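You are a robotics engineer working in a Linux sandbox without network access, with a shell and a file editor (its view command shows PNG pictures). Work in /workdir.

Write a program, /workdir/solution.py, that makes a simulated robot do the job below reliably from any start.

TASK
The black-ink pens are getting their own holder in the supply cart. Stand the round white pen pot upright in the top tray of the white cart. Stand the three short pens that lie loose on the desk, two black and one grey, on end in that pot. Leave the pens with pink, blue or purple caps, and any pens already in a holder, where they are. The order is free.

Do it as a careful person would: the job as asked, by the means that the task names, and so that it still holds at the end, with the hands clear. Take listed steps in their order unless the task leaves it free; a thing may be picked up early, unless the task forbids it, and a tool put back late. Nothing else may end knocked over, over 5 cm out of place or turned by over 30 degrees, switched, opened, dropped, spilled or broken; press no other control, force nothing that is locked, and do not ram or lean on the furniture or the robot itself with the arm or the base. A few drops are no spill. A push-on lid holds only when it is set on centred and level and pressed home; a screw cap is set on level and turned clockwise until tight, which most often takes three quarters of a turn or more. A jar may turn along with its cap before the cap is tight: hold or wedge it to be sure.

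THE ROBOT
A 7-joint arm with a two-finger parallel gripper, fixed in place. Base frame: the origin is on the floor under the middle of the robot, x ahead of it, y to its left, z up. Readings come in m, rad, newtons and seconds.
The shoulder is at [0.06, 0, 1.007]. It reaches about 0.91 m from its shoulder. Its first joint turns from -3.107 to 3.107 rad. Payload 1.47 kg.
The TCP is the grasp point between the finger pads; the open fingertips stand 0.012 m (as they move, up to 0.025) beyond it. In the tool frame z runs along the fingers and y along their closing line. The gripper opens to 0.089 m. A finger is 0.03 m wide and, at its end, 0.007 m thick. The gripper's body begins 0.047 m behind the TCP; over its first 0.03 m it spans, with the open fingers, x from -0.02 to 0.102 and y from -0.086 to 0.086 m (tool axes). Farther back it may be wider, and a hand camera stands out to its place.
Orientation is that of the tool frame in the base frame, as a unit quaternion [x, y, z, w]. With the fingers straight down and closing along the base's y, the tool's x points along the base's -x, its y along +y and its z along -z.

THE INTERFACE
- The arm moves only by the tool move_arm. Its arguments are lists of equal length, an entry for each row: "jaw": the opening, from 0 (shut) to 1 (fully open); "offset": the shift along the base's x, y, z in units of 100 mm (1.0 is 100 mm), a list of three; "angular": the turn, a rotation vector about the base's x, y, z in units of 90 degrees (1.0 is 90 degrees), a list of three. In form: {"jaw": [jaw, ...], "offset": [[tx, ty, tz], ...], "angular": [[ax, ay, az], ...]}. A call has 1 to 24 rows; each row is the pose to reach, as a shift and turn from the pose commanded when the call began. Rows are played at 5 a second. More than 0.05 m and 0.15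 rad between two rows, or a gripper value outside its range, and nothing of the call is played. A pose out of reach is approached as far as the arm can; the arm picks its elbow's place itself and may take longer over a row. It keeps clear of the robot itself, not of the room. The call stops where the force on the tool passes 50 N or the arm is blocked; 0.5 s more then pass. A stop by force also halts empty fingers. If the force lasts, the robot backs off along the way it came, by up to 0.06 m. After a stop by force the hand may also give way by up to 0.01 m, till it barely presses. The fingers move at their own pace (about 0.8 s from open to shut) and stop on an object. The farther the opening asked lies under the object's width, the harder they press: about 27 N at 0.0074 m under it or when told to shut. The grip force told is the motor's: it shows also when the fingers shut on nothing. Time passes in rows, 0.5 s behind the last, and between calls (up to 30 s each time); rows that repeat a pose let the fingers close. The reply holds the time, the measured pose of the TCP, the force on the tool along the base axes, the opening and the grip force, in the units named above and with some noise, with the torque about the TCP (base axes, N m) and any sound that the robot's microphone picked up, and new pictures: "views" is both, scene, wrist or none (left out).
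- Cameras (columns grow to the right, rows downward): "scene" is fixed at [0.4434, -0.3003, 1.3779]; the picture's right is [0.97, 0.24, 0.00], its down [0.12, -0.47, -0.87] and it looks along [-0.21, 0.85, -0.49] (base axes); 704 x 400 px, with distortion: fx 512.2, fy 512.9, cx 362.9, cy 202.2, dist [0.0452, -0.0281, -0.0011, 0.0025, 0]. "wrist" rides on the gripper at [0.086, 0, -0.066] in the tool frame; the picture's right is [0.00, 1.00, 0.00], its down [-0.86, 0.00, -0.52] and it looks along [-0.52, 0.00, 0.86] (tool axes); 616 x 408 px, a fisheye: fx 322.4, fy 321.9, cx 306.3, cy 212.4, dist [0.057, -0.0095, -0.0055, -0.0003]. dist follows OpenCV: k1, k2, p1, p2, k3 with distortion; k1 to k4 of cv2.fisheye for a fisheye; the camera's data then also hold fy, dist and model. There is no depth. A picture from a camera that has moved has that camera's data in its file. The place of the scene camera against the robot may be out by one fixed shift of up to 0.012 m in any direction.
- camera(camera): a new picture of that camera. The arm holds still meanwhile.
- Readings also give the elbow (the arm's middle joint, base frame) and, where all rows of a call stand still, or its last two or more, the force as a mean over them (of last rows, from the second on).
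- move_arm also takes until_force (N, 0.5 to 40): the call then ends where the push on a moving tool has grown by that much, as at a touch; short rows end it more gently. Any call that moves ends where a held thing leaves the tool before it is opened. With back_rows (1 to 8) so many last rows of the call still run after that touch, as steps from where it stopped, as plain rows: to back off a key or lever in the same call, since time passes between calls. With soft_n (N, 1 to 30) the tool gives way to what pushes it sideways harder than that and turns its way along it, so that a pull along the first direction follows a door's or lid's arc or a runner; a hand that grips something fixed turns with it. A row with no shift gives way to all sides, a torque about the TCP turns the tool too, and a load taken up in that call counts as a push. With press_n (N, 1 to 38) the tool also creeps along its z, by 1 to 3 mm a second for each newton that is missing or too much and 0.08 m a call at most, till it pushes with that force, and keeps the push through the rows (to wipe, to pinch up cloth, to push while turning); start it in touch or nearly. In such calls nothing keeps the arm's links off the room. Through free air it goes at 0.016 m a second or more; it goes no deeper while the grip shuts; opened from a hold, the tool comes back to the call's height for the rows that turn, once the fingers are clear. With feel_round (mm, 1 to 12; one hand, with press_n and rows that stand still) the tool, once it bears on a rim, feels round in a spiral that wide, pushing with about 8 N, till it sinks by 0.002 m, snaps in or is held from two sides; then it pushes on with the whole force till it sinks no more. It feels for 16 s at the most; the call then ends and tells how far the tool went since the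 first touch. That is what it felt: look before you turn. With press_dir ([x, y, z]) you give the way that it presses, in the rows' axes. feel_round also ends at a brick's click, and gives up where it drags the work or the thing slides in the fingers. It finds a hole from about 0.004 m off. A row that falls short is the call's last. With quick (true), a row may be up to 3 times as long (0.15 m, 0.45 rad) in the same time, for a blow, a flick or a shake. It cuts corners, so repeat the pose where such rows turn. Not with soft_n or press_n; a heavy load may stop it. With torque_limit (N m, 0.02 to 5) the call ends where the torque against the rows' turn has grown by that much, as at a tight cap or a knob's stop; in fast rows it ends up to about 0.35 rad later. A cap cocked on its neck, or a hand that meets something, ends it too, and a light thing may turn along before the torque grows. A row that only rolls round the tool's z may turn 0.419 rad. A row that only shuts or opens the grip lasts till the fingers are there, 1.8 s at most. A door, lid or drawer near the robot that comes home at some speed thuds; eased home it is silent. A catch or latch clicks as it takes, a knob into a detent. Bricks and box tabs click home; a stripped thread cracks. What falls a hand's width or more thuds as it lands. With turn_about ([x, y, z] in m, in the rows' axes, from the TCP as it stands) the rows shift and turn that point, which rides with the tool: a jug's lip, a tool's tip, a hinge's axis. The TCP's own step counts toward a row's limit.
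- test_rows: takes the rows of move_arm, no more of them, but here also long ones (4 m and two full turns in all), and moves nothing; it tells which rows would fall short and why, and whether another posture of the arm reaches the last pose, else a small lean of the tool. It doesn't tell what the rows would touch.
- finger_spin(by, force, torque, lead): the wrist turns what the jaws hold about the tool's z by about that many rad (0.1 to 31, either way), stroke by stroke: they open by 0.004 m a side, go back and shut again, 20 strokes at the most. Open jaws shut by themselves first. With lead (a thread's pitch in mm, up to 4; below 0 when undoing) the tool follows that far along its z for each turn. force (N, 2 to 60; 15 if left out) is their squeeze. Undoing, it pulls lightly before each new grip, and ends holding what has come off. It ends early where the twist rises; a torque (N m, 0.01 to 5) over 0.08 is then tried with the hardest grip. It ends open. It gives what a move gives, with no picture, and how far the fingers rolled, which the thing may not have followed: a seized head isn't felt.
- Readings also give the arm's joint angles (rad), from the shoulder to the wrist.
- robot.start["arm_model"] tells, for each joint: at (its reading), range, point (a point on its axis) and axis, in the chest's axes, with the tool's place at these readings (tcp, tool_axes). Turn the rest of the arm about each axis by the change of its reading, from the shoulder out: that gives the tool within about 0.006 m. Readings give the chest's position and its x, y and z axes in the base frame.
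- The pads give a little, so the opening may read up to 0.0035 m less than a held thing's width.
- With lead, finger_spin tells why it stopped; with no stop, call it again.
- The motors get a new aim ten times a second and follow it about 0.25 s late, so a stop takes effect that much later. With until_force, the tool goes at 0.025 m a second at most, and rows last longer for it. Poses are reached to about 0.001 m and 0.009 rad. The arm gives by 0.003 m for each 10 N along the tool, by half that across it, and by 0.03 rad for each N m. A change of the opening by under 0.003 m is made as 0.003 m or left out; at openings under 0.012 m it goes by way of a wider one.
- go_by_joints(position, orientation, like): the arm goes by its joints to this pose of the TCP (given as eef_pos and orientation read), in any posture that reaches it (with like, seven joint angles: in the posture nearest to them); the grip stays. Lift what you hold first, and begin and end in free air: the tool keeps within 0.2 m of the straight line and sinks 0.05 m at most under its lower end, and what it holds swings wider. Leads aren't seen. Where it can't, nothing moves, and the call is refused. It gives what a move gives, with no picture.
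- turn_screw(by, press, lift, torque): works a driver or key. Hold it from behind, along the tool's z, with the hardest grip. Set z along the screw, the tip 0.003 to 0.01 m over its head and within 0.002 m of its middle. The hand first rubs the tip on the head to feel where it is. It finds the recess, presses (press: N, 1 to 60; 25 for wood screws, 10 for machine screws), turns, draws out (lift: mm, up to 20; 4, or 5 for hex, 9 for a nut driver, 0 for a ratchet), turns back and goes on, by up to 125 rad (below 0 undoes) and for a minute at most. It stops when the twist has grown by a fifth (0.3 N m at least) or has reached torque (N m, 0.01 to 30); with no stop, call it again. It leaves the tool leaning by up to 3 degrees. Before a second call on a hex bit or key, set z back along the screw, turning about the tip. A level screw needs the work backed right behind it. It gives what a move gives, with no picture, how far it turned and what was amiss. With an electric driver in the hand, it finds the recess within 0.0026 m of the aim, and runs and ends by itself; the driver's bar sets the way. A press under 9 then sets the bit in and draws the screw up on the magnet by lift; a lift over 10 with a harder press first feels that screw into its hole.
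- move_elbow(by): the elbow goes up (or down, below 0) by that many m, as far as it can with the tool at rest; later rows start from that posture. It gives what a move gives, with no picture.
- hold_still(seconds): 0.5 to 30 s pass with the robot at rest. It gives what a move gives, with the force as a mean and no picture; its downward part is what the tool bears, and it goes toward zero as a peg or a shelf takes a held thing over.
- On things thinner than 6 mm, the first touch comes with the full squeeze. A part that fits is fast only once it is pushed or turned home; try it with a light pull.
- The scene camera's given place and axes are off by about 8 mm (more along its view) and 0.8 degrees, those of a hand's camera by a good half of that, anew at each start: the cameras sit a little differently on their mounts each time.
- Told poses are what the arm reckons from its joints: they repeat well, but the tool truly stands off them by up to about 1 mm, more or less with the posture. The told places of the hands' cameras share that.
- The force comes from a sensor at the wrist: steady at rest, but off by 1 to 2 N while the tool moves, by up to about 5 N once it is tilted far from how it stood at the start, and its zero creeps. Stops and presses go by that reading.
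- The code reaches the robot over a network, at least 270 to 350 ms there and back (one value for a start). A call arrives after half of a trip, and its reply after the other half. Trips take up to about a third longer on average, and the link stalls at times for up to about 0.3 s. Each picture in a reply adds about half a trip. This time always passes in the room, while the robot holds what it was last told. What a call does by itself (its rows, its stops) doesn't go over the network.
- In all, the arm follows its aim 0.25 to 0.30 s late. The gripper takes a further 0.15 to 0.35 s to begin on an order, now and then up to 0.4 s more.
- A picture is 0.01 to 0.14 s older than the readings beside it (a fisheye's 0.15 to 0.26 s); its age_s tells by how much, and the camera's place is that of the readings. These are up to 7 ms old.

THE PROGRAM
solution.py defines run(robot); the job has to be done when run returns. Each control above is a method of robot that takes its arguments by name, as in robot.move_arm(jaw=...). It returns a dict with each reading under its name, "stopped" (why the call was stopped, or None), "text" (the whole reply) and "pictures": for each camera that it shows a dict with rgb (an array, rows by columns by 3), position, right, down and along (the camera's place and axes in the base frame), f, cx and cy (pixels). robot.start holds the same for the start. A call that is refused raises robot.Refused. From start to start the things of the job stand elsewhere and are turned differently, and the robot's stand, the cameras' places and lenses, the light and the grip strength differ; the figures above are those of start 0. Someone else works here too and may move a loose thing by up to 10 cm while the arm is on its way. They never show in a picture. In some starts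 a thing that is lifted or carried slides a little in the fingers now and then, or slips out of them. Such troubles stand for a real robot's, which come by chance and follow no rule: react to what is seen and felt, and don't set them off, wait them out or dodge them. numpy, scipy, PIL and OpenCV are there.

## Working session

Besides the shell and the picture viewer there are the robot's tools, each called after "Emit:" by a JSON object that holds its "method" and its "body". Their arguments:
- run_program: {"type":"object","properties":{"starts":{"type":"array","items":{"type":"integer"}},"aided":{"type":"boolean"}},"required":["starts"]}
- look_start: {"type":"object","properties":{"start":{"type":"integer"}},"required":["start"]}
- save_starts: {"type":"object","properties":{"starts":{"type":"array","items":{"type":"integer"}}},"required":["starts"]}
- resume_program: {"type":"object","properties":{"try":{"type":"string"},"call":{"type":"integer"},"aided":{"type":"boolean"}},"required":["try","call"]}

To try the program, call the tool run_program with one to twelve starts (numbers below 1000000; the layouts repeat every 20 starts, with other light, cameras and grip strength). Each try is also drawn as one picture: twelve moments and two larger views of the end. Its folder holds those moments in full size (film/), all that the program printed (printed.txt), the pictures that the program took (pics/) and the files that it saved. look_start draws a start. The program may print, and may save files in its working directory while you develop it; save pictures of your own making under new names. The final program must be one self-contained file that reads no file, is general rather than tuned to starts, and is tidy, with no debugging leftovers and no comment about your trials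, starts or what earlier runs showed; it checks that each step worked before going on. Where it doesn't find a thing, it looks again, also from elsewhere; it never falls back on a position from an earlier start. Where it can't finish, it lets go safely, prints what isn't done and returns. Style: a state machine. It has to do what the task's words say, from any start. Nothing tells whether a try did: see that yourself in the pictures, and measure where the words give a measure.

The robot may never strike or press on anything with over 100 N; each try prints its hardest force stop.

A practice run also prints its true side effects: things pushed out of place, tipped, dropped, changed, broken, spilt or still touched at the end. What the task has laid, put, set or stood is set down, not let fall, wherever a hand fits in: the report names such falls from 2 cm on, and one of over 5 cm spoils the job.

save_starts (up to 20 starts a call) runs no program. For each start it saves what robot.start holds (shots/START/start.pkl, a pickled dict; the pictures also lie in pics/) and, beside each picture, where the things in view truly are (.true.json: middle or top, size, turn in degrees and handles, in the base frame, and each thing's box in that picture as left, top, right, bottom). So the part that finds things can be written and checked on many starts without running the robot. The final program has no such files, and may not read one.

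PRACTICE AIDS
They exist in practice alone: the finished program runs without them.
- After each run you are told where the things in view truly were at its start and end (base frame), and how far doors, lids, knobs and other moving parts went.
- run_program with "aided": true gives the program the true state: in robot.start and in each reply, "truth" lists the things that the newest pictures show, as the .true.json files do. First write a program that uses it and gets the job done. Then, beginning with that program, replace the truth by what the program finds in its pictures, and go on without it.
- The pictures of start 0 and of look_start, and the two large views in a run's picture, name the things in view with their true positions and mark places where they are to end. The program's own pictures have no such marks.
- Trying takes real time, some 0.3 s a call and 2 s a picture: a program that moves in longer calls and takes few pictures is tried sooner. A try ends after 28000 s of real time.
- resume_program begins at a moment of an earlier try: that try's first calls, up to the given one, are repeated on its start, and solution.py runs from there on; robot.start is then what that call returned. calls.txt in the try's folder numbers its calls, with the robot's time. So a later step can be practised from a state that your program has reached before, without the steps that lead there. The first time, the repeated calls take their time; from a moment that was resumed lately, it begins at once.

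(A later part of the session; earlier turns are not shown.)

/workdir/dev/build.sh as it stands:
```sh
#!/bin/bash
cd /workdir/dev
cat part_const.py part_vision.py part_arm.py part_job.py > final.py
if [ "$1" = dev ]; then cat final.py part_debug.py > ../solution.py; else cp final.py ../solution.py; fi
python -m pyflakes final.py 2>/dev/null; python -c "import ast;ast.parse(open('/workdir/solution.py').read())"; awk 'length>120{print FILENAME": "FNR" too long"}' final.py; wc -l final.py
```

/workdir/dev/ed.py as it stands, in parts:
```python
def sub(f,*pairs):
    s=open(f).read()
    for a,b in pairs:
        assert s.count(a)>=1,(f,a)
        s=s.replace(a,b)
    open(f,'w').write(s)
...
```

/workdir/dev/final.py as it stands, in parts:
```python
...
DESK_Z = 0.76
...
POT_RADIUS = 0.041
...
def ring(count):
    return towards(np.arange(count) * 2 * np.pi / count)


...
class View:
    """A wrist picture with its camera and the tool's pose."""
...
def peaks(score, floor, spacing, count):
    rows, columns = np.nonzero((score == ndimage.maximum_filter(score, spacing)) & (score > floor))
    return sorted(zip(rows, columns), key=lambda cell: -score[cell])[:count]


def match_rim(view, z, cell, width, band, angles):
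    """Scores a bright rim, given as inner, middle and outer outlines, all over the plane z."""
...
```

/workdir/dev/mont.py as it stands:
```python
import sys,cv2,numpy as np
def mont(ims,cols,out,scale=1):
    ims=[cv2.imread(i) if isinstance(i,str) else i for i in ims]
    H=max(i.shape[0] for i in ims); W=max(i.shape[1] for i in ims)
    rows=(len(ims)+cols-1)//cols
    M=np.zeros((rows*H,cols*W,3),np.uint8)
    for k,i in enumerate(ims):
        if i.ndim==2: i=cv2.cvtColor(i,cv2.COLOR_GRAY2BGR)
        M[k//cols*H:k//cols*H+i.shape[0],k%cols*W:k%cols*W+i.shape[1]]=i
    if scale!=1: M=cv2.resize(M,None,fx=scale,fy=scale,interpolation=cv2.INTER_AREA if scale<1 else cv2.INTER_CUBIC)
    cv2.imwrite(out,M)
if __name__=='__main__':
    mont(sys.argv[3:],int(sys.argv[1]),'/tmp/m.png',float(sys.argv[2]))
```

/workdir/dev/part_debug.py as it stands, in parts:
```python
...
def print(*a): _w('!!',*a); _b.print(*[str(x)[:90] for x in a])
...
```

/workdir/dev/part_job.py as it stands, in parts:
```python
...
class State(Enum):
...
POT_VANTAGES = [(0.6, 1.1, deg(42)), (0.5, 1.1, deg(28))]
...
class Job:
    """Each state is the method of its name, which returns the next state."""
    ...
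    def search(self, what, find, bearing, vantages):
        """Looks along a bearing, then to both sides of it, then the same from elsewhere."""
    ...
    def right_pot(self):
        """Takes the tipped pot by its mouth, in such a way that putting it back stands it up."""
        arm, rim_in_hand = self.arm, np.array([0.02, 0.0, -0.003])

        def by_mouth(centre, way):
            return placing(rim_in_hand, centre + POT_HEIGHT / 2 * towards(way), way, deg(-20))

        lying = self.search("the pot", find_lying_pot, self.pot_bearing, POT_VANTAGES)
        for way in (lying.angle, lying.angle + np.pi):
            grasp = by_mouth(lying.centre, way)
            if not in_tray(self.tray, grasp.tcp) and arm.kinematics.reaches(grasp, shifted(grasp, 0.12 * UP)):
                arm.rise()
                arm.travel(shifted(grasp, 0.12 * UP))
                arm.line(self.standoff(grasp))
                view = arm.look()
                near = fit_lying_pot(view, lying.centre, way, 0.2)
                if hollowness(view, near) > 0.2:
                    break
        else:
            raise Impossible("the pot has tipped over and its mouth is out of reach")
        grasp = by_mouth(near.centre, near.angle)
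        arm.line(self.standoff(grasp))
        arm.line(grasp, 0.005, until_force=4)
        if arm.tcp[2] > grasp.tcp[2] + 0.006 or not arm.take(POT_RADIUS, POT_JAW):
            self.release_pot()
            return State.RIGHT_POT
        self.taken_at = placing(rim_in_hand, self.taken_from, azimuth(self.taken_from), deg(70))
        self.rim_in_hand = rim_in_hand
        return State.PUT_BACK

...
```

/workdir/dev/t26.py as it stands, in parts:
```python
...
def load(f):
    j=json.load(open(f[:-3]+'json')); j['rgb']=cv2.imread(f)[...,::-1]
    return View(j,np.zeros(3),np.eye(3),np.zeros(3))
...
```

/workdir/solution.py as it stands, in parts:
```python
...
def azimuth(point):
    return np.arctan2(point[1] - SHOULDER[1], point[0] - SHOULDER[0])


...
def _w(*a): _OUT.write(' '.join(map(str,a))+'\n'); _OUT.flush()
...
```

```bash
cd /workdir/dev && cat part_arm.py && cat part_debug.py && tail -20 ../solution.py
```

```text
# ---------------------------------------------------------------- the arm

class Halt(Exception):
    """A step went wrong in a way that calls for a fresh look."""


class Impossible(Exception):
    """The job cannot be finished."""


class Kinematics:
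    """Joint angles with the elbow up, from the arm's model."""

    def __init__(self, start):
        model, chest = start["arm_model"], np.array(start["chest position"])
        self.rest = np.array(model["at"])
        self.limits = np.array(model["range"]).T
        self.points = np.array(model["point"]) + chest
        self.axes = np.array(model["axis"])
        self.tcp = np.array(model["tcp"]) + chest
        self.frame = Rotation.from_quat(start["orientation"]).as_matrix()

    def forward(self, joints):
        turn, shift, points, axes = np.eye(3), np.zeros(3), [], []
        for point, axis, angle in zip(self.points, self.axes, joints - self.rest):
            points.append(turn @ point + shift)
            axes.append(turn @ axis)
            step = cv2.Rodrigues(axis * angle)[0]
            turn, shift = turn @ step, shift + turn @ (point - step @ point)
        tcp = turn @ self.tcp + shift
        return tcp, turn @ self.frame, np.cross(axes, tcp - np.array(points)).T, np.transpose(axes)

    def solve(self, pose, joints):
        goal = hand_frame(pose.heading, pose.tilt)
        for _ in range(60):
            tcp, frame, linear, angular = self.forward(joints)
            error = np.r_[pose.tcp - tcp, 0.3 * cv2.Rodrigues(goal @ frame.T)[0].ravel(), -0.1 * joints[2]]
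            if np.linalg.norm(error) < 5e-4:
                return joints
            jacobian = np.vstack([linear, 0.3 * angular, 0.1 * np.eye(7)[2]])
            step = np.linalg.solve(jacobian.T @ jacobian + 1e-4 * np.eye(7), jacobian.T @ error)
            joints = joints + step * min(1, 0.4 / abs(step).max())
        return None

    def posture(self, pose):
        bearing = azimuth(pose.tcp)
        easy = Pose(polar(bearing, np.clip(gap(pose.tcp, SHOULDER), 0.5, 0.6), pose.tcp[2]), pose.heading, 0.0)
        joints = self.solve(easy, np.array([bearing, 0.4, 0, 1.6, 0, 1.2, wrap(bearing - pose.heading)]))
        return None if joints is None else self.solve(pose, joints)

    def reaches(self, *poses, elbow_bend=0.4):
        """Whether all these poses leave the elbow bent and the joints in range."""
        return all(joints is not None and joints[3] > elbow_bend
                   and (joints > self.limits[0] + 0.1).all() and (joints < self.limits[1] - 0.1).all()
                   for joints in map(self.posture, poses))


class Arm:
    """Moves that raise Halt where they do not arrive; guarded ones tell whether they touched."""

    def __init__(self, robot):
        self.robot = robot
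        self.kinematics = Kinematics(robot.start)
        self.mount_error = np.zeros(3)  # shared with every View
        self.jaw = 1.0
        self.held = None  # the radius of the thing that the fingers were shut on
        self.note(robot.start)

    def note(self, reading):
        self.reading = reading
        self.tcp = np.array(reading["eef_pos"])
        self.frame = Rotation.from_quat(reading["orientation"]).as_matrix()

    @property
    def pose(self):
        heading = np.arctan2(self.frame[1, 1], self.frame[0, 1]) + np.pi / 2
        return Pose(self.tcp, heading, np.arctan2(self.frame[2, 0], -self.frame[2, 2]))

    def holds(self, radius):
        return self.held == radius and abs(self.reading["opening"] - 2 * radius) < 0.0035

    def play(self, rows, **options):
        for first in range(0, len(rows), 24):
            part = rows[first:first + 24]
            turns = [Rotation.from_matrix(frame @ self.frame.T).as_rotvec() for _, frame in part]
            self.note(self.robot.move_arm(
                jaw=[self.jaw] * len(part), offset=[((tcp - self.tcp) * 10).tolist() for tcp, _ in part],
                angular=(np.array(turns) / deg(90)).tolist(), **options))
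            stop = self.reading["stopped"]
            if stop and "until_force" in options:
                return True
            if stop or np.linalg.norm(self.tcp - part[-1][0]) > 0.008:
                raise Halt(stop or "the arm fell short of its aim")
        return False

    def sweep(self, goals, step, encode, decode, **options):
        """Moves through the goals, evenly in the coordinates that encode gives, in rows at most step long."""
        rows = []
        for leg in zip([self.pose, *goals], goals):
            ends = np.array([[*encode(tcp), wrap(heading - azimuth(tcp)) + azimuth(tcp), tilt]
                             for tcp, heading, tilt in leg])
            trace = np.array([decode(*place[:3]) for place in np.linspace(*ends, 21)])
            length = 20 * np.linalg.norm(np.diff(trace, axis=0), axis=1).max()
            count = int(max(length / step, np.linalg.norm(ends[1, 3:] - ends[0, 3:]) / 0.11)) + 1
            rows += [(decode(*place[:3]), hand_frame(*place[3:])) for place in np.linspace(*ends, count + 1)[1:]]
        return self.play(rows + rows[-1:], **options)

    def lines(self, goals, step=0.03, **options):
        return self.sweep(goals, step, tuple, lambda *tcp: np.array(tcp), **options)

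    def line(self, goal, step=0.03, **options):
        return self.lines([goal], step, **options)

    def swing(self, goal):
        """Goes round the shoulder."""
        self.sweep([goal], 0.035, lambda tcp: (azimuth(tcp), gap(tcp, SHOULDER), tcp[2]), polar)

    def shift(self, offset, step=0.03, **options):
        return self.line(shifted(self.pose, offset), step, **options)

    def rise(self):
        """Goes straight up until clear of the things, then on to the safe height."""
        if self.tcp[2] < 0.9:
            with suppress(Halt):  # at full stretch the arm gets only part of the way
                self.shift((0.92 - self.tcp[2]) * UP, 0.02)
        if self.tcp[2] < SAFE_Z - 0.01:
            self.line(self.pose._replace(tcp=within(SAFE_RADIUS, at_height(self.tcp, SAFE_Z))))

    def feel(self, contact, force, creep):
        """Goes toward a pose at which a touch is due, the last of the way in rows of creep."""
        return (self.line(shifted(contact, 0.008 * UP), 0.005, until_force=force)
                or self.line(shifted(contact, -0.008 * UP), creep, until_force=force))

    def by_joints(self, goal):
        joints = self.kinematics.posture(goal)
        if joints is None:
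            return False
        orientation = Rotation.from_matrix(hand_frame(goal.heading, goal.tilt)).as_quat()
        try:
            self.note(self.robot.go_by_joints(
                position=goal.tcp.tolist(), orientation=orientation.tolist(), like=joints.tolist()))
        except self.robot.Refused:
            return False
        if self.reading["stopped"]:
            raise Halt(self.reading["stopped"])
        return True

    def travel(self, goal):
        """Goes through free air, by the joints where it can, so that the elbow ends up."""
        between = (azimuth(self.tcp) + azimuth(goal.tcp)) / 2
        halfway = Pose(polar(between, SAFE_RADIUS, SAFE_Z), between, deg(30))
        if not (self.by_joints(goal) or self.by_joints(halfway) and self.by_joints(goal)):
            self.swing(goal)

    def grip(self, jaw, held=None):
        self.jaw, self.held = jaw, held
        self.play([(self.tcp, self.frame)] * 3)

    def take(self, radius, jaw):
        self.grip(jaw, radius)
        return self.holds(radius)

    def look(self):
        self.play([(self.tcp, self.frame)], views="wrist")
        return View(self.reading["pictures"]["wrist"], self.tcp, self.frame, self.mount_error)




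# ======== DEV ONLY
import pickle as _pk, builtins as _b, traceback as _tb
_LOG=[]; _OUT=open('out.txt','w'); _ST=['']
def _w(*a): _OUT.write(' '.join(map(str,a))+'\n'); _OUT.flush()
def print(*a): _w('!!',*a); _b.print(*[str(x)[:90] for x in a])
np.set_printoptions(precision=4,suppress=True,linewidth=200)
_note=Arm.note
def _note2(self,L):
    _note(self,L)
    _w('  ',L['t'],self.tcp,np.degrees(self.pose[1:]).round(0),'F',L['force'],'op',L['opening'],L['grip_force'],np.round(L['joint angles'],2),str(L.get('stopped') or '')[:70],L.get('heard','') or '')
    if 'wrist' in (L.get('pictures') or {}):
        _LOG.append(dict(tag=_ST[0],pic=L['pictures']['wrist'],truth=L.get('truth',[]),err=self.mount_error.copy(),read={k:v for k,v in L.items() if k not in('truth','pictures')}))
        for x in L.get('truth',[]):
            if x['name'] in('pen pot','drawing pen','fineliner'):
                rel=(np.array(x['centre'])-self.tcp)@self.frame
                if np.linalg.norm(rel)<0.2: _w('      see',len(_LOG)-1,x['name'],x['centre'],x['yaw'],x['tilt'],'tool',(rel*1000).round(1))
Arm.note=_note2
def _wrap_state(name):
    f=getattr(Job,name)
    def g(self):
        _ST[0]=name; _w('STATE',name); return f(self)
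    setattr(Job,name,g)
for _s in State:
    if _s is not State.DONE: _wrap_state(_s.name.lower())
def _wrap_fn(name):
    f=globals()[name]
    def g(*a,**k):
        r=f(*a,**k); _w('    >',name,len(_LOG)-1,str(r).replace('array','').replace('np.float64','').replace('np.float32','')); return r
    globals()[name]=g
for _n in 'find_lying_pot hollowness find_top_tray find_pot_on_desk find_pot_in_tray find_pens track_pen count_pens_in_pot low_route rim_drop mount_error'.split(): _wrap_fn(_n)
_bj=Arm.by_joints
def _bj2(self,g):
    r=_bj(self,g)
    if not r: _w('!! by_joints refused',g,self.kinematics.posture(g))
    return r
Arm.by_joints=_bj2
_run=run
def run(robot):
    _g=robot.go_by_joints
    def g(**k):
        try: return _g(**k)
        except robot.Refused as e: _w('!! refusal:',e); raise
    robot.go_by_joints=g
    if 'scene' not in (robot.start.get('pictures') or {}):
        robot.start['pictures']={'scene':robot.camera(camera='scene')['pictures']['scene']}
        _ki=Kinematics.__init__
        Kinematics.__init__=lambda s,start:_ki(s,{'arm_model': {'at': [1.26152, -0.28903, 0.00785, 1.9258, 0.00192, 1.50517, -1.87326], 'range': [[-3.05433, 3.05433], [-2.02458, 2.05949], [-3.05433, 3.05433], [-0.05236, 3.15905], [-3.05433, 3.05433], [-1.65806, 3.10669], [-3.05433, 3.05433]], 'point': [[0.06, 0.0, 0.0], [0.06, 0.0, 0.0], [0.0346, -0.0795, 0.2808], [0.0495, -0.0315, 0.2958], [0.1525, 0.2997, 0.3505], [0.1525, 0.2997, 0.3505], [0.1751, 0.3722, 0.2535]], 'axis': [[0.0, 0.0, 1.0], [-0.9525, 0.3044, 0.0], [-0.0868, -0.2715, 0.9585], [-0.9548, 0.2973, -0.0022], [0.2968, 0.9527, -0.066], [-0.9548, 0.2974, -0.0003], [0.0002, -0.0004, -1.0]], 'slides': [False, False, False, False, False, False, False], 'tcp': [0.1752, 0.3722, 0.1037], 'tool_axes': [[-1.0, -0.0005, -0.0002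], [-0.0005, 1.0, -0.0004], [0.0002, -0.0004, -1.0]]}, 'orientation': [0.0, 1.0, 0.0, 0.0], 'chest position': [0.0, 0.0001, 1.007]})
    try: _run(robot)
    except Exception: _w(_tb.format_exc()); raise
    finally: _pk.dump(_LOG,open('log.pkl','wb'))
        try: return _g(**k)
        except robot.Refused as e: _w('!! refusal:',e); raise
    robot.go_by_joints=g
    if 'scene' not in (robot.start.get('pictures') or {}):
        robot.start['pictures']={'scene':robot.camera(camera='scene')['pictures']['scene']}
        _ki=Kinematics.__init__
        Kinematics.__init__=lambda s,start:_ki(s,{'arm_model': {'at': [1.26152, -0.28903, 0.00785, 1.9258, 0.00192, 1.50517, -1.87326], 'range': [[-3.05433, 3.05433], [-2.02458, 2.05949], [-3.05433, 3.05433], [-0.05236, 3.15905], [-3.05433, 3.05433], [-1.65806, 3.10669], [-3.05433, 3.05433]], 'point': [[0.06, 0.0, 0.0], [0.06, 0.0, 0.0], [0.0346, -0.0795, 0.2808], [0.0495, -0.0315, 0.2958], [0.1525, 0.2997, 0.3505], [0.1525, 0.2997, 0.3505], [0.1751, 0.3722, 0.2535]], 'axis': [[0.0, 0.0, 1.0], [-0.9525, 0.3044, 0.0], [-0.0868, -0.2715, 0.9585], [-0.9548, 0.2973, -0.0022], [0.2968, 0.9527, -0.066], [-0.9548, 0.2974, -0.0003], [0.0002, -0.0004, -1.0]], 'slides': [False, False, False, False, False, False, False], 'tcp': [0.1752, 0.3722, 0.1037], 'tool_axes': [[-1.0, -0.0005, -0.0002], [-0.0005, 1.0, -0.0004], [0.0002, -0.0004, -1.0]]}, 'orientation': [0.0, 1.0, 0.0, 0.0], 'chest position': [0.0, 0.0001, 1.007]})
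    try: _run(robot)
    except Exception: _w(_tb.format_exc()); raise
    finally: _pk.dump(_LOG,open('log.pkl','wb'))
Job.find_pen=lambda s: State.DONE
_ji=Job.__init__
def _ji2(s,r):
    _ji(s,r); s.taken_from=np.array([0.57,0.526,0.858])
Job.__init__=_ji2
_fl=fit_lying_pot
def fit_lying_pot(v,c,a,t):
    r=_fl(v,c,a,t)
    if t<1: _w('   > fit',r)
    return r
```

```bash
cd /workdir/dev && cat part_vision.py
```

```text
# ---------------------------------------------------------------- vision

class View:
    """A wrist picture with its camera and the tool's pose."""

    def __init__(self, picture, tcp, frame, mount_error):
        self.rgb = picture["rgb"].astype(np.float32)
        self.tcp, self.frame = tcp, frame
        self.told_origin, self.mount_error = np.array(picture["position"]), mount_error
        self.axes = np.array([picture["right"], picture["down"], picture["along"]])
        self.focal = np.array([picture["f"], picture["fy"]])
        self.middle = np.array([picture["cx"], picture["cy"]])
        self.lens = [*picture["dist"][::-1], 1.0]

    @property
    def origin(self):
        return self.told_origin + self.frame @ self.mount_error

    def sample(self, image, points):
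        """The image's values where these base-frame points show; NaN outside the picture."""
        local = (points - self.origin) @ self.axes.T
        off_axis = np.maximum(np.hypot(local[..., 0], local[..., 1]), 1e-9)
        angle = np.minimum(np.arctan2(off_axis, local[..., 2]), 1.5)
        scale = angle * np.polyval(self.lens, angle ** 2) / off_axis
        pixels = (local[..., :2] * scale[..., None] * self.focal + self.middle).astype(np.float32)
        pixels = pixels.reshape(len(points), -1, 2)
        values = cv2.remap(image, pixels[..., 0], pixels[..., 1], cv2.INTER_LINEAR,
                           borderMode=cv2.BORDER_CONSTANT, borderValue=(np.nan,) * 3)
        return values.reshape(points.shape[:-1] + image.shape[2:])

    def colour(self, blur=0.7):
        """Log colour, in which a change of light or colour cast is only an offset."""
        return np.log(cv2.GaussianBlur(self.rgb, (0, 0), blur) + 8)

    def grey(self):
        return self.colour(0.8).mean(2)

    def whiteness(self, blur=0.7):
        """The blue channel, where white stands out most from wood."""
        return np.ascontiguousarray(self.colour(blur)[..., 2])

    def footprint(self, z, cell):
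        """A grid of points on the level plane z under the middle of the picture."""
        height = self.origin[2] - z
        centre = self.origin + self.axes[2] * height / max(-self.axes[2, 2], 0.7)
        span = steps(1.15 * height, cell)
        return sheet(span, span) + at_height(centre, z)


def workplace_bearing(picture):
    """Where the fixed camera looks, at the desk's height."""
    origin, along = np.array(picture["position"]), np.array(picture["along"])
    return azimuth(origin + along * (DESK_Z - origin[2]) / along[2])


def match(field, cell, points, weights, angles):
    """Best score and turn of a template of weighted points at each cell of a map."""
    half = int(np.linalg.norm(points, axis=1).max() / cell) + 2
    best = np.full(field.shape, -np.inf, np.float32)
    turn = np.zeros(field.shape)
    for angle in angles:
        column, row, _ = (np.round(points @ turn_z(angle).T / cell).astype(int) + half).T
        kernel = np.zeros((2 * half + 1, 2 * half + 1), np.float32)
        np.add.at(kernel, (row, column), weights)
        score = cv2.filter2D(field, -1, kernel, borderType=cv2.BORDER_CONSTANT)
        turn[score > best] = angle
        best = np.maximum(best, score)
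    return best, turn


def peaks(score, floor, spacing, count):
    rows, columns = np.nonzero((score == ndimage.maximum_filter(score, spacing)) & (score > floor))
    return sorted(zip(rows, columns), key=lambda cell: -score[cell])[:count]


def match_rim(view, z, cell, width, band, angles):
    """Scores a bright rim, given as inner, middle and outer outlines, all over the plane z."""
    grid = view.footprint(z, cell)
    around = view.whiteness(0.7 + width * view.focal[0] / (view.origin[2] - z))
    ridges = np.nan_to_num(np.tanh(view.sample(view.whiteness() - around, grid) / 0.08))
    weights = np.repeat([-0.25, 0.5, -0.25], band.shape[1]) / band.shape[1]
    return (grid, *match(ridges, cell, band.reshape(-1, 3), weights, angles))


def rim_contrast(view, image, bands):
    """Per outline point, -1 to 1: how much brighter a rim is than both its sides."""
    inner, middle, outer = np.moveaxis(view.sample(image, bands), 1, 0)
    return np.nan_to_num(np.tanh((middle - inner) / 0.25) + np.tanh((middle - outer) / 0.25)) / 2


FINGER_EDGES = [  # from, to, outward: the outline of an open finger, in tool axes
    ((0.017, 0.0515, -0.0022), (0.017, 0.0515, 0.0068), (0, 1, 0)),
    ((0.017, 0.0474, 0.0098), (0.017, 0.0505, 0.0098), (1, 0, 0)),
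    ((0.0122, 0.0444, 0.0102), (-0.0098, 0.0444, 0.0102), (0, -1, 0)),
    ((-0.0126, 0.0444, 0.0058), (-0.0126, 0.0444, -0.0222), (0, -1, 0)),
]


def mount_error(views):
    """How far the camera sits from where it is taken to be (tool axes), from the open fingers' outline.

    The fingers stay dark in every picture while the background changes, so they
    stand out in the brightest-of-all composite.
    """
    view = views[0]
    composite = np.max([other.grey() for other in views], 0)
    edge = np.concatenate([np.linspace(a, b, 8) for a, b, _ in FINGER_EDGES])
    outward = 0.0004 * np.repeat([normal for _, _, normal in FINGER_EDGES], 8, 0)
    sides = np.stack([edge + outward, edge - outward])
    sides = np.concatenate([sides, sides * [1, -1, 1]], 1)

    def score(errors):
        points = (sides - errors[:, None, None]) @ view.frame.T + view.tcp
        outside, inside = np.moveaxis(view.sample(composite, points), 1, 0)
        return np.nan_to_num(outside - inside).mean(1)

    return climb(score, np.zeros(3), [((0.015, 0.015, 0.024), [0.0015] * 3),
                                      ([0.003] * 3, [0.0005] * 3), ([0.0006] * 3, [0.0002] * 3)])[0]


POT_BAND = np.array([0.0366, 0.0395, 0.0424])[:, None, None] * ring(64)


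def fit_pot(view, guess):
    """The pot whose rim's centre is near a guess, and at its height."""
    image = view.whiteness(0.6)
    return Pot(*climb(lambda centres: rim_contrast(view, image, centres[:, None, None] + POT_BAND).mean(1), guess,
                      [((0.006, 0.006, 0), [0.001] * 3), ((0.0015, 0.0015, 0), [0.0003] * 3)]))


def rim_drop(view, rim):
    """How far under its place the held pot's rim shows. A rim that is out of the picture has not sunk."""
    image = view.whiteness(0.6)
    facing = POT_BAND[:, ring(64) @ view.frame[:, 0] > -0.4]
    seen, score = climb(lambda centres: rim_contrast(view, image, centres[:, None, None] + facing).mean(1),
                        rim - 0.02 * UP, [((0.002, 0.002, 0.026), [0.001] * 3)])
    return rim[2] - seen[2] if score > 0.33 else 0.0


def pot_candidates(view, floor_z):
    grid, score, _ = match_rim(view, floor_z + POT_HEIGHT, 0.0015, 0.003, POT_BAND, [0.0])
    return [fit_pot(view, grid[cell]) for cell in peaks(score, 0.05, 9, 5)]


def best_of(finds, least):
    return max((find for find in finds if find and find.score > least),
               key=lambda find: find.score, default=None)


def hollow_against_wood(view, rim):
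    """Whether a rim encloses something darker and less yellow than what lies round it."""
    radii = np.array([0.01, 0.02, 0.03, 0.055, 0.06, 0.07])[:, None, None]
    colours = np.nan_to_num(view.sample(view.colour(), rim + radii * ring(24)))
    red, green, blue = np.subtract(*np.median(colours.reshape(2, -1, 3), 1))
    return blue - red > 0.08 and red + green + blue < 0


def find_pot_on_desk(view, least=0.4):
    """A crisp rim is proof enough, also at the desk's edge; a faint one has to show against wood."""
    return best_of([pot for pot in pot_candidates(view, DESK_Z)
                    if pot.score > 0.55 or hollow_against_wood(view, pot.rim)], least)


def find_pot_in_tray(view, tray):
    return best_of([pot for pot in pot_candidates(view, TRAY_FLOOR_Z) if in_tray(tray, pot.rim)], 0.35)


LYING_OUTLINE = np.array([(along, side) for along in steps(0.8, 0.2) for side in (-1, 1)]
                         + [(end, side) for end in (-1, 1) for side in steps(0.75, 0.25)])


def lying_outlines(origin, poses, margin):
    """The outlines, seen from origin and widened by margin, of pots that lie at these x, y and angles."""
    along, side = LYING_OUTLINE.T[..., None]
    centre, axis = (poses * [1, 1, 0] + (DESK_Z + POT_RADIUS) * UP)[:, None], towards(poses[:, 2:])
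    beyond = ((origin - centre) * axis).sum(-1, keepdims=True)
    facing = origin - centre - beyond * axis
    distance = np.linalg.norm(facing, axis=-1, keepdims=True)
    end_shows = (abs(along) == 1) & (along * beyond > POT_HEIGHT / 2)
    turn = side * np.arccos(POT_RADIUS / distance) + np.pi * end_shows
    outward = (np.cos(turn) * facing + np.sin(turn) * np.cross(axis, facing)) / distance
    return centre + (POT_HEIGHT / 2 + margin) * along * axis + (POT_RADIUS + margin) * outward


def fit_lying_pot(view, centre, angle, turn):
    """The lying pot near a guess, turned from it by up to turn: whiter inside its outline than outside."""
    image = view.whiteness()

    def score(poses):
        inside, outside = (view.sample(image, lying_outlines(view.origin, poses, margin)) for margin in (-0.003, 0.003))
        return np.nan_to_num(np.tanh((inside - outside) / 0.25)).mean(1)

    pose, fitness = climb(score, [*centre[:2], angle], [((0.021, 0.021, turn), (0.003, 0.003, 0.1)),
                                                        ((0.003, 0.003, 0.1), (0.001, 0.001, 0.02))])
    return Lying(at_height(pose, DESK_Z + POT_RADIUS), pose[2], fitness)


def find_lying_pot(view):
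    blob = np.array([0.07, 0.025, 0.08])[:, None, None] * ring(32)
    grid, score, _ = match_rim(view, DESK_Z + POT_RADIUS, 0.004, 0.03, blob, [0.0])
    return best_of([fit_lying_pot(view, grid[cell], 0.0, np.pi / 2) for cell in peaks(score, 0.1, 9, 6)], 0.82)


def hollowness(view, lying):
    """How much darker than its edge the end is that a lying pot points with."""
    upright_ring = ring(32) @ hand_frame(lying.angle, deg(90)).T
    radii = np.array([0.008, 0.016, 0.024, 0.037, 0.0385, 0.04])[:, None, None]
    end = lying.centre + POT_HEIGHT / 2 * towards(lying.angle)
    white = np.nan_to_num(view.sample(view.whiteness(), end + radii * upright_ring))
    return np.median(white[3:].max(0)) - np.median(white[:3])


def count_pens_in_pot(view, rim):
    """Pens that stand in the pot lean on its rim; each hides its own width of it."""
    radii = np.array([0.0388, 0.0395, 0.0402])[:, None, None]
    white = np.nan_to_num(view.sample(view.whiteness(0.5), rim + radii * ring(240))).max(0)
    hidden = (ndimage.grey_closing(white, 61, mode="wrap") - white > 0.33).astype(int)
    hidden = ndimage.grey_opening(ndimage.grey_closing(hidden, 9, mode="wrap"), 7, mode="wrap")
    return int(hidden.mean() * np.pi * radii.mean() / PEN_RADIUS + 0.3)


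def tray_outline(margin):
    """Points round the tray's rim, moved outward by margin, in the tray's axes."""
    box = TRAY_HALF - TRAY_CORNER
    points = []
    for quarter, corner in enumerate(box * [[1, 1], [-1, 1], [-1, -1], [1, -1]]):
        arc = towards((quarter + np.linspace(0, 1, 7)) * np.pi / 2)
        points.extend([*corner, 0] + (TRAY_CORNER + margin) * arc)
        side = towards((quarter + 2) * np.pi / 2)
        points.extend(points[-1] + np.arange(0.01, 2 * box[quarter % 2], 0.01)[:, None] * side)
    return np.array(points)


TRAY_BAND = np.array([tray_outline(margin) for margin in (-0.01, 0.0, 0.01)])
TRAY_EDGE = np.array([tray_outline(margin) for margin in (-0.004, 0.011)])


def find_top_tray(view, least=0.36):
    """The tray shows as a bright rim with white just inside it and mostly no white outside."""
    grid, score, turn = match_rim(view, TRAY_RIM_Z, 0.004, 0.01, TRAY_BAND, deg(np.arange(0, 180, 3)))
    image = view.whiteness(1.0)
    white = np.clip((image - np.percentile(image, 85) + 1.1) / 0.4, 0, 1)

    def fit(poses):
        lines = np.array([np.vstack([TRAY_BAND, TRAY_EDGE]) @ turn_z(a).T + [x, y, TRAY_RIM_Z] for x, y, a in poses])
        inside, outside = np.moveaxis(view.sample(white, lines[:, 3:]), 1, 0)
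        ridge, edge = rim_contrast(view, image, lines[:, :3]).mean(1), np.nan_to_num(inside - outside).mean(1)
        return np.minimum(ridge, (ridge + edge) / 2)

    fits = [climb(fit, [*grid[cell][:2], turn[cell]], [((0.009, 0.009, 0.03), (0.003, 0.003, 0.015))])
            for cell in peaks(score, 0.0, 5, 10)]
    return best_of([Tray(at_height(pose, TRAY_RIM_Z), pose[2], fitness) for pose, fitness in fits], least)


def free_space(view, tray):
    """The point of the tray's floor farthest from walls and contents, that distance, and what bulky things cover."""
    cell = 0.004
    grid = sheet(*(steps(half - 0.02, cell) for half in TRAY_HALF)) @ turn_z(tray.angle).T
    grid += at_height(tray.centre, TRAY_FLOOR_Z)
    colour = np.nan_to_num(view.sample(view.colour(), grid))
    white = ndimage.grey_closing(colour.min(2), 5)
    white -= np.percentile(white, 70)
    dim = ndimage.binary_opening(~ndimage.binary_opening(white > -0.7, iterations=2), iterations=2)
    solid = ndimage.binary_erosion((white < -1.4) | (np.ptp(colour, axis=2) > 0.8))  # a shadow is a mild grey
    taken = ndimage.binary_propagation(dim & solid, mask=dim)
    room = ndimage.distance_transform_edt(np.pad(~taken, 1))[1:-1, 1:-1] * cell
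    bulky = ndimage.binary_opening(taken, np.ones((9, 9)))
    return Space(grid[room > room.max() - cell].mean(0), room.max(), grid[bulky])


def pen_likeness(contrast):
    """0 to 1 from log colour against the wood: pens are darker and less yellow, shadows only darker."""
    return np.clip((contrast[..., 2] - contrast[..., 0] - 0.12 * contrast.mean(-1)) / 0.22, 0, 1)


def measure_pen(view, centre, angle):
    """Straightens a strip along a candidate; gives the Pen if it is a short, neutral, dark one."""
    along, across = steps(0.11, 0.001), steps(0.016, 0.0005)
    image = view.colour(0.5)
    core, flanks, middle = abs(across) < 0.003, abs(across) > 0.011, abs(along) < 0.055
    for _ in range(3):
        strip = view.sample(image, centre + sheet(along, across) @ turn_z(angle).T)
        if np.isnan(strip[:, abs(along) < 0.075]).any():
            return None
        ground = np.median(strip[flanks][:, middle], (0, 1))
        contrast = np.nan_to_num(strip - ground)
        weight = pen_likeness(contrast)[:, middle] ** 2 * (abs(across) < 0.009)[:, None] + 1e-6
        slope, offset = np.polyfit(along[middle], across @ weight / weight.sum(0), 1)
        profile = ndimage.median_filter(pen_likeness(contrast[core].mean(0)), 5)
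        runs, _ = ndimage.label(profile > 0.5 * np.median(profile[middle]))
        body = runs == np.bincount(runs[middle]).argmax()
        first, last = along[body][[0, -1]]
        centre = centre + turn_z(angle) @ [(first + last) / 2, offset, 0]
        angle += np.arctan(slope)
    if abs(last - first - PEN_LENGTH) > 0.017:
        return None
    colour = ndimage.uniform_filter1d(contrast[core].mean(0), 9, axis=0)
    tint = abs(colour @ [1, -2, 1])
    neutral = np.median(colour[middle] @ [-1, 0, 1]) < 0.5 and tint[middle].max() < 0.21
    dark = np.median(profile[middle]) > 0.6 and np.median(colour[middle]) < 0.15
    no_coloured_cap = tint[abs(abs(along) - (last - first) / 2 - 0.012) < 0.003].max() < 0.2
    on_wood = ground[0] > max(ground[2] - 0.05, np.percentile(image[..., 0], 75) - 0.6)
    return Pen(centre, angle) if neutral and dark and no_coloured_cap and on_wood else None


def find_pens(view):
    """The short black and grey pens that lie on the desk in full view."""
    cell = max(0.0015, (view.origin[2] - DESK_Z) / 160)
    grid = view.footprint(DESK_Z + PEN_RADIUS, cell)
    top = np.nan_to_num(view.sample(view.rgb, grid)).astype(np.uint8)
    contrast = np.log((cv2.GaussianBlur(top, (3, 3), 0) + 8.0) / (cv2.medianBlur(top, int(0.025 / cell) * 2 + 1) + 8.0))
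    body = sheet(steps(0.066, cell), steps(0.002, cell)).reshape(-1, 3)
    flanks = sheet(steps(0.066, cell), [-0.011, 0.011]).reshape(-1, 3)
    ends = sheet([-0.08, -0.076, 0.076, 0.08], [0.0]).reshape(-1, 3)
    weights = np.concatenate([np.full(len(part), share / len(part))
                              for part, share in ((body, 1.0), (flanks, -0.8), (ends, -0.3))])
    score, turn = match(pen_likeness(contrast).astype(np.float32), cell, np.vstack([body, flanks, ends]),
                        weights, deg(np.arange(0, 180, 4)))
    pens = []
    for spot in peaks(score, 0.25, 7, 16):
        pen = measure_pen(view, grid[spot], turn[spot])
        if pen and all(gap(pen.centre, other.centre) > 0.008 for other in pens):
            pens.append(pen)
    return pens


def lettering(view, image, hold, changes):
    """Normalised prints of a held pen's upper side, were it turned, slid and skewed by these changes."""
    turn, slide, skew = np.transpose(changes)
    along = np.arange(0.01, PEN_LENGTH - PEN_GRIP, 0.001) + slide[:, None]
    start = hold.point + 0.9 * PEN_RADIUS * slanted(hold.slant + turn + np.pi / 2)
    way = slanted(hold.slant + turn) + skew[:, None] * [0, 1, 0]
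    line = start[:, None] + along[..., None] * way[:, None]
    points = line[:, :, None] + sheet([0.0], steps(0.003, 0.001))[:, 0]
    prints = np.nan_to_num(view.sample(image, points @ view.frame.T + view.tcp))
    prints = (prints - ndimage.uniform_filter1d(prints, 15, axis=1)).reshape(len(changes), -1)
    return prints / (np.linalg.norm(prints, axis=1, keepdims=True) + 1e-6)


def track_pen(view, first_view, first_hold):
    """How a pen sits in the fingers now, from its lettering as seen when it was taken; None if unclear."""
    known = lettering(first_view, first_view.grey(), first_hold, np.zeros((1, 3)))[0]
    image = view.grey()
    (turn, slide, skew), score = climb(
        lambda changes: lettering(view, image, first_hold, changes) @ known, [-0.45, 0.0, 0.0],
        [((0.7, 0.018, 0.03), (0.02, 0.001, 0.015)), ((0.03, 0.002, 0.015), (0.005, 0.0005, 0.005))])
    slant = first_hold.slant + turn
    tip = first_hold.point + (PEN_LENGTH - PEN_GRIP + slide) * (slanted(slant) + [0, skew, 0])
    return Hold(first_hold.point, slant, tip) if score > 0.45 else None
```

```bash
cd /workdir/runs && ls | tail -8; grep -E "STATE|>|!!" 030_*/out.txt | cut -c1-200 | tail -60; cat ../dev/ed.py ../dev/showlog.py
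```

```text
026_start317
026_start318
026_start319
027_start305
027_start309
028_start305
029_start305
030_start309
STATE survey
    > mount_error 2 [-0.0018  0.002   0.001 ]
    > find_top_tray 2 Tray(centre=([0.5717, 0.3076, 0.792 ]), angle=(-0.015), score=(0.25944382))
    > find_top_tray 2 Tray(centre=([0.5585, 0.3199, 0.792 ]), angle=(-0.015), score=(0.24828939))
    > find_top_tray 2 Tray(centre=([0.0045, 0.5534, 0.792 ]), angle=(0.0), score=(0.3744935))
    > find_pot_on_desk 2 Pot(rim=([ 0.5132, -0.1054,  0.858 ]), score=(0.13992971))
    > find_pot_on_desk 2 Pot(rim=([0.2197, 0.5969, 0.858 ]), score=(0.17979285))
    > find_pot_on_desk 2 None
STATE find_tray
    > find_top_tray 3 Tray(centre=([-0.0012,  0.551 ,  0.792 ]), angle=(0.0), score=(0.36928347))
STATE find_pot
    > find_pot_on_desk 4 None
    > find_pot_in_tray 4 None
    > find_pot_on_desk 5 None
    > find_pot_in_tray 5 None
    > find_pot_on_desk 6 None
    > find_pot_in_tray 6 None
    > find_pot_on_desk 7 None
    > find_pot_in_tray 7 None
    > find_pot_on_desk 8 None
    > find_pot_in_tray 8 None
    > find_pot_on_desk 9 None
    > find_pot_in_tray 9 None
    > find_pot_on_desk 10 None
    > find_pot_in_tray 10 None
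    > find_pot_on_desk 11 None
    > find_pot_in_tray 11 None
    > find_pot_on_desk 12 None
    > find_pot_in_tray 12 None
    > find_pot_on_desk 13 None
    > find_pot_in_tray 13 None
STATE right_pot
    > find_lying_pot 14 None
    > find_lying_pot 15 Lying(centre=([0.3744, 0.5427, 0.801 ]), angle=(-0.34), score=(0.89332664))
   > fit Lying(centre=array([0.3914, 0.5507, 0.801 ]), angle=np.float64(-0.4600000000000001), score=np.float32(0.29928714))
    > hollowness 16 0.105213165
   > fit Lying(centre=array([0.3714, 0.5667, 0.801 ]), angle=np.float64(3.0015926535897934), score=np.float32(0.41748288))
    > hollowness 17 0.035588264
!! Not finished: the pot has tipped over and its mouth is out of reach.
!! The pot does not stand in the tray.
!! 3 of the 3 pens do not stand in the pot.
def sub(f,*pairs):
    s=open(f).read()
    for a,b in pairs:
        assert s.count(a)>=1,(f,a)
        s=s.replace(a,b)
    open(f,'w').write(s)
def cut(f,a,b,new):
    s=open(f).read(); i=s.index(a); j=s.index(b,i) if b else len(s)
    open(f,'w').write(s[:i]+new+s[j:])
import sys,pickle,cv2
sys.path.insert(0,'/workdir/dev')
from mont import mont
d,cols,sc=sys.argv[1],int(sys.argv[2]),float(sys.argv[3])
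ims=[]
L=pickle.load(open(f'/workdir/runs/{d}/log.pkl','rb'))
for a in sys.argv[4:]:
    if '/' in a:
        d,a=a.split('/'); L=pickle.load(open(f'/workdir/runs/{d}/log.pkl','rb'))
    t,_,k=a.partition(':')
    c=[L[int(t)]] if t.lstrip('-').isdigit() else [e for e in L if e['tag']==t]
    for e in (c if k=='' else [c[int(k)]]):
        im=e['pic']['rgb'][...,::-1].copy(); cv2.putText(im,a+' '+e['tag'],(5,15),0,0.5,(0,255,0),1); ims.append(im)
mont(ims,cols,'/tmp/m.png',sc)
```

```bash
cd /workdir/dev && python - <<'E'
from ed import *
sub('part_job.py',("""        lying = self.search("the pot", find_lying_pot, self.pot_bearing, POT_VANTAGES)
""","""        lying = self.search("the pot", find_lying_pot, self.pot_bearing, POT_VANTAGES)
        self.pot_bearing = azimuth(lying.centre)
"""),("""                near = fit_lying_pot(view, lying.centre, way, 0.2)
""","""                near = fit_lying_pot(view, lying.centre, way, 0.2)
                if near.score < 0.55:
                    return State.RIGHT_POT
"""))
E
cat > tail_right.py <<'E'
Job.find_pen=lambda s: State.DONE
_ji=Job.__init__
def _ji2(s,r):
    _ji(s,r); s.taken_from=np.array([0.57,0.526,0.858])
Job.__init__=_ji2
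_fl=fit_lying_pot
def fit_lying_pot(v,c,a,t):
    r=_fl(v,c,a,t)
    if t<1: _w('   > fit',r)
    return r
E
./build.sh dev && cat tail_right.py >> ../solution.py
```

```text
1132 final.py
```

Emit:
{"method": "resume_program", "body": {"try": "026_start309", "call": 23, "aided": true}}

```text
start 309: the program ran to its end; ended at 143 s after 38 calls; force stops 0; side effects: pen pot tipped; picture: runs/031_start309/film.png
truly, at the start (base frame, m): pen pot middle [0.57, 0.526, 0.809], turned 66.0 degrees; cart top tray top [0.0, 0.55, 0.692], turned 0.0 degrees; drawing pen middle [0.45, 0.312, 0.766], turned 0.0 degrees; drawing pen middle [0.53, 0.342, 0.766], turned 0.0 degrees; fineliner middle [0.6, 0.339, 0.765], turned 0.0 degrees; drawing pen cap middle [0.45, 0.368, 0.766], turned 0.0 degrees; drawing pen cap middle [0.53, 0.398, 0.766], turned 0.0 degrees; fineliner cap middle [0.6, 0.393, 0.766], turned 0.0 degrees; brush pen cap middle [0.178, 0.543, 0.855], turned 15.0 degrees; brush pen cap middle [0.193, 0.557, 0.855], turned 80.0 degrees
truly, at the end (base frame, m): pen pot middle [0.424, 0.484, 0.801], turned 69.0 degrees; cart top tray top [0.0, 0.55, 0.692], turned 0.0 degrees; drawing pen middle [0.45, 0.312, 0.766], turned 0.0 degrees; drawing pen middle [0.53, 0.342, 0.766], turned 0.0 degrees; fineliner middle [0.6, 0.339, 0.765], turned 0.0 degrees; brush pen cap middle [0.193, 0.557, 0.855], turned 80.0 degrees; brush pen cap middle [0.193, 0.572, 0.855], turned -129.0 degrees; brush pen cap middle [0.193, 0.586, 0.855], turned 39.0 degrees; brush pen cap middle [0.178, 0.543, 0.855], turned 15.0 degrees; brush pen cap middle [0.193, 0.6, 0.855], turned -111.0 degrees; brush pen cap middle [0.178, 0.557, 0.855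], turned -23.0 degrees; brush pen cap middle [0.178, 0.576, 0.855], turned -160.0 degrees; brush pen cap middle [0.193, 0.615, 0.855], turned -131.0 degrees; brush pen cap middle [0.164, 0.543, 0.855], turned -50.0 degrees; brush pen cap middle [0.164, 0.557, 0.855], turned 85.0 degrees; brush pen cap middle [0.178, 0.605, 0.855], turned -93.0 degrees
Not finished: the pot has tipped over and its mouth is out of reach.
The pot does not stand in the tray.
3 of the 3 pens do not stand in the pot.
```

```bash
cd /workdir/runs && sed -n '/STATE right_pot/,$p' 031_*/out.txt | cut -c1-220; python ../dev/showlog.py 031_start309 2 1 right_pot
```

```text
STATE right_pot
   128.1 [0.4152 0.4828 1.0998] [54. 42.] F [0.5, -0.6, -0.6] op 0.0863 0.0 [ 0.88 -0.06  0.06  2.06  0.01  0.42 -0.01]  
   129.9 [0.4141 0.4841 1.1002] [54. 42.] F [0.5, -0.5, -0.6] op 0.0863 0.2 [ 0.88 -0.06  0.06  2.05  0.01  0.42 -0.01]  
    > find_lying_pot 14 Lying(centre=([0.3741, 0.5418, 0.801 ]), angle=(-0.34), score=(0.90011144))
   133.2 [0.4019 0.5315 0.9255] [-20. -20.] F [0.0, 0.5, 0.1] op 0.0863 0.2 [0.87 0.71 0.02 1.16 0.31 1.4  1.16]  
   134.7 [0.4208 0.5261 0.8808] [-20. -20.] F [0.0, 0.5, -0.1] op 0.0863 0.0 [0.84 0.78 0.02 1.17 0.32 1.34 1.1 ]  
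   135.7 [0.4206 0.5261 0.881 ] [-20. -20.] F [0.1, 0.8, 0.0] op 0.0863 0.1 [0.84 0.78 0.02 1.17 0.32 1.34 1.1 ]  
      see 15 pen pot [0.424, 0.484, 0.801] 69.0 90 tool [44.1 38.5 69. ]
   > fit Lying(centre=array([0.3931, 0.5498, 0.801 ]), angle=np.float64(-0.4600000000000001), score=np.float32(0.28553677))
STATE right_pot
   137.4 [0.4205 0.5261 0.92  ] [-20. -20.] F [0.2, 0.8, -0.2] op 0.0863 0.2 [0.83 0.75 0.03 1.1  0.31 1.43 1.13]  
   139.4 [0.3994 0.4946 1.0498] [-20. -20.] F [0.2, 0.7, 0.0] op 0.0863 0.0 [0.81 0.6  0.04 1.   0.31 1.68 1.2 ]  
   141.9 [0.3607 0.5194 1.1003] [60. 42.] F [0.6, -0.6, -0.3] op 0.0863 0.1 [ 0.96 -0.06  0.09  2.05  0.01  0.42 -0.  ]  
   142.9 [0.3608 0.5196 1.1002] [60. 42.] F [0.4, -0.5, -0.6] op 0.0863 0.1 [ 0.96 -0.06  0.09  2.05  0.01  0.42 -0.  ]  
    > find_lying_pot 16 Lying(centre=([0.708 , 0.7426, 0.801 ]), angle=(1.52), score=(0.82228386))
!! Not finished: the pot has tipped over and its mouth is out of reach.
!! The pot does not stand in the tray.
!! 3 of the 3 pens do not stand in the pot.
```

View /tmp/m.png

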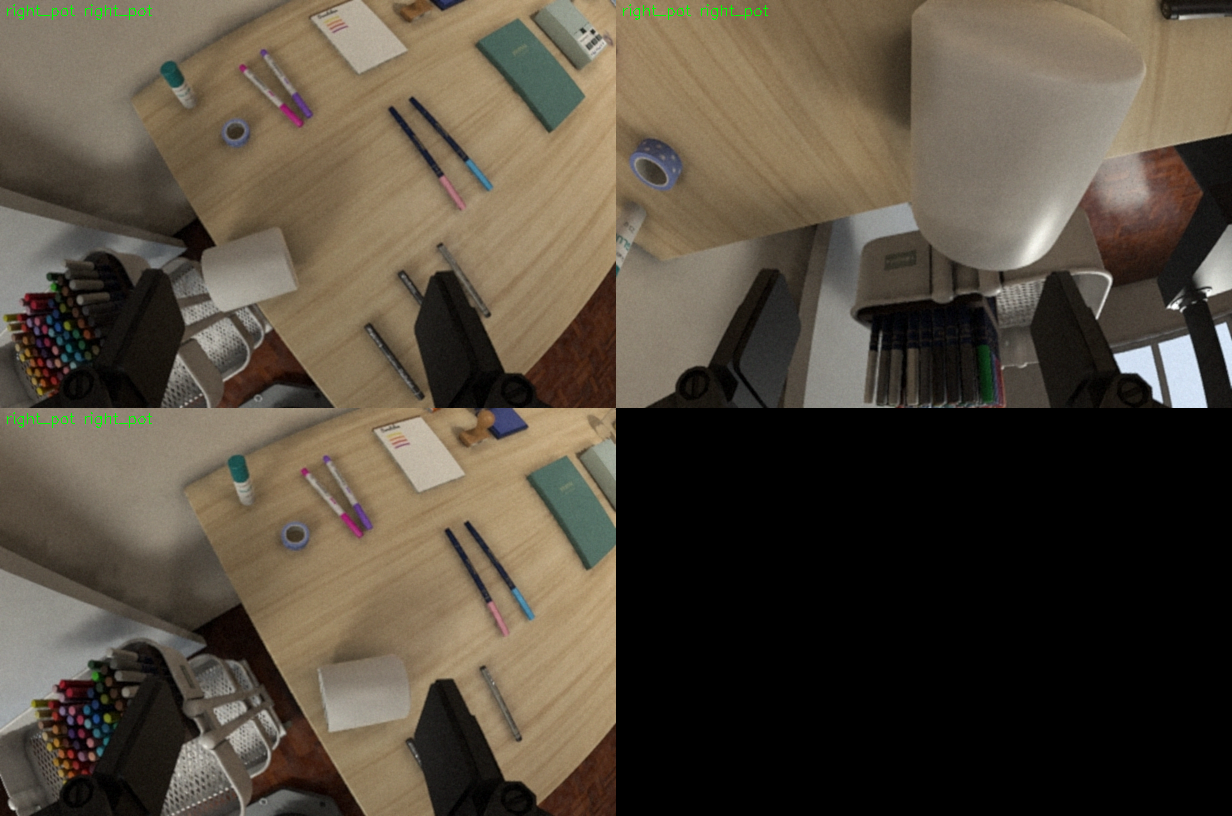

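```bash
cd /workdir/dev && cat t26.py; cat > t27.py <<'E'
import pickle,sys,numpy as np
sys.path.insert(0,'/workdir/dev')
from final import *
def mk(e):
    r=e['read']; return View(e['pic'],np.array(r['eef_pos']),Rotation.from_quat(r['orientation']).as_matrix(),e['err'])
L=pickle.load(open('/workdir/runs/031_start309/log.pkl','rb'))
for i in list(range(0,15))+[16]:
    v=mk(L[i])
    blob = np.array([0.07, 0.025, 0.08])[:, None, None] * ring(32)
    grid, score, _ = match_rim(v, DESK_Z + POT_RADIUS, 0.004, 0.03, blob, [0.0])
    c=[(fit_lying_pot(v, grid[cell], 0.0, np.pi / 2),score[cell]) for cell in peaks(score, 0.1, 9, 8)]
    print(i,[(tuple(x.centre[:2].round(2).tolist()),round(float(x.score),2),round(float(s),2)) for x,s in c if x.score>0.5])
E
python t27.py
```

```text
import pickle,glob,json,numpy as np,cv2,time
from final import *
def load(f):
    j=json.load(open(f[:-3]+'json')); j['rgb']=cv2.imread(f)[...,::-1]
    return View(j,np.zeros(3),np.eye(3),np.zeros(3))
for d in ('026_start309','021_start55','019_start40'):
    for f in sorted(glob.glob(f'/workdir/runs/{d}/pics/*wrist.png'))[8:]:
        v=load(f); t=time.time(); p=find_lying_pot(v)
        print(d,f[-13:-10],v.origin.round(2),p and (p.centre.round(3),round(np.degrees(p.angle)),round(float(p.score),2)),round(time.time()-t,2))
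0 [((0.73, 0.73), 0.52, 0.72), ((0.38, 0.55), 0.86, 0.72)]
1 [((0.38, 0.54), 0.91, 0.8), ((-0.0, 0.53), 0.64, 0.78), ((0.71, 0.75), 0.54, 0.76), ((0.39, 0.24), 0.57, 0.74), ((0.58, 0.24), 0.55, 0.69), ((0.18, 0.45), 0.55, 0.69), ((0.1, 0.76), 0.55, 0.68)]
2 [((0.16, 0.49), 0.64, 0.74), ((0.17, 0.51), 0.66, 0.74), ((0.37, 0.54), 0.9, 0.73), ((-0.31, 0.43), 0.55, 0.72)]
3 [((-0.03, 0.37), 0.62, 0.74), ((0.17, 0.51), 0.67, 0.72), ((0.35, 0.41), 0.67, 0.69), ((0.35, 0.41), 0.67, 0.68), ((-0.27, 0.44), 0.52, 0.66), ((0.38, 0.54), 0.91, 0.66)]
4 [((0.71, 0.75), 0.73, 0.76), ((0.61, 0.25), 0.53, 0.67), ((0.38, 0.54), 0.91, 0.62)]
5 [((0.37, 0.54), 0.87, 0.75), ((0.73, 0.72), 0.62, 0.72)]
6 [((-0.15, 0.58), 0.61, 0.73), ((0.02, 0.5), 0.58, 0.65)]
7 [((0.1, 0.32), 0.63, 0.81), ((0.38, 0.54), 0.94, 0.78), ((0.39, 0.25), 0.54, 0.76), ((0.25, 0.33), 0.53, 0.75), ((0.05, 0.51), 0.65, 0.7), ((0.06, 0.5), 0.67, 0.69)]
8 [((0.38, 0.54), 0.85, 0.81), ((0.17, 0.46), 0.56, 0.79), ((0.2, 0.44), 0.63, 0.79), ((0.17, 0.46), 0.56, 0.78), ((0.29, 0.22), 0.52, 0.6)]
9 [((0.08, 0.37), 0.65, 0.77), ((0.17, 0.5), 0.75, 0.74), ((-0.21, 0.4), 0.72, 0.73), ((0.12, 0.5), 0.72, 0.67), ((0.35, 0.55), 0.6, 0.66)]
10 [((-0.35, 0.51), 0.52, 0.71), ((-0.45, 0.34), 0.53, 0.71), ((0.22, 0.57), 0.59, 0.67), ((0.04, 0.52), 0.56, 0.64), ((0.18, 0.59), 0.51, 0.62)]
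11 [((0.75, 0.03), 0.77, 0.83), ((0.54, 0.16), 0.55, 0.69), ((0.66, 0.17), 0.57, 0.67), ((0.57, 0.15), 0.62, 0.67)]
12 [((0.16, 0.51), 0.63, 0.87), ((-0.29, 0.4), 0.66, 0.74), ((-0.29, 0.4), 0.66, 0.73), ((-0.08, 0.37), 0.73, 0.72), ((-0.1, 0.34), 0.61, 0.72)]
13 [((0.7, 0.03), 0.72, 0.85), ((0.42, 0.37), 0.6, 0.6)]
14 [((0.71, 0.74), 0.73, 0.73), ((0.37, 0.54), 0.9, 0.58), ((0.13, 0.74), 0.5, 0.58)]
16 [((0.71, 0.74), 0.82, 0.76), ((0.27, 0.59), 0.69, 0.72), ((0.16, 0.51), 0.53, 0.7), ((0.04, 0.61), 0.55, 0.65), ((0.19, 0.51), 0.54, 0.63)]
```

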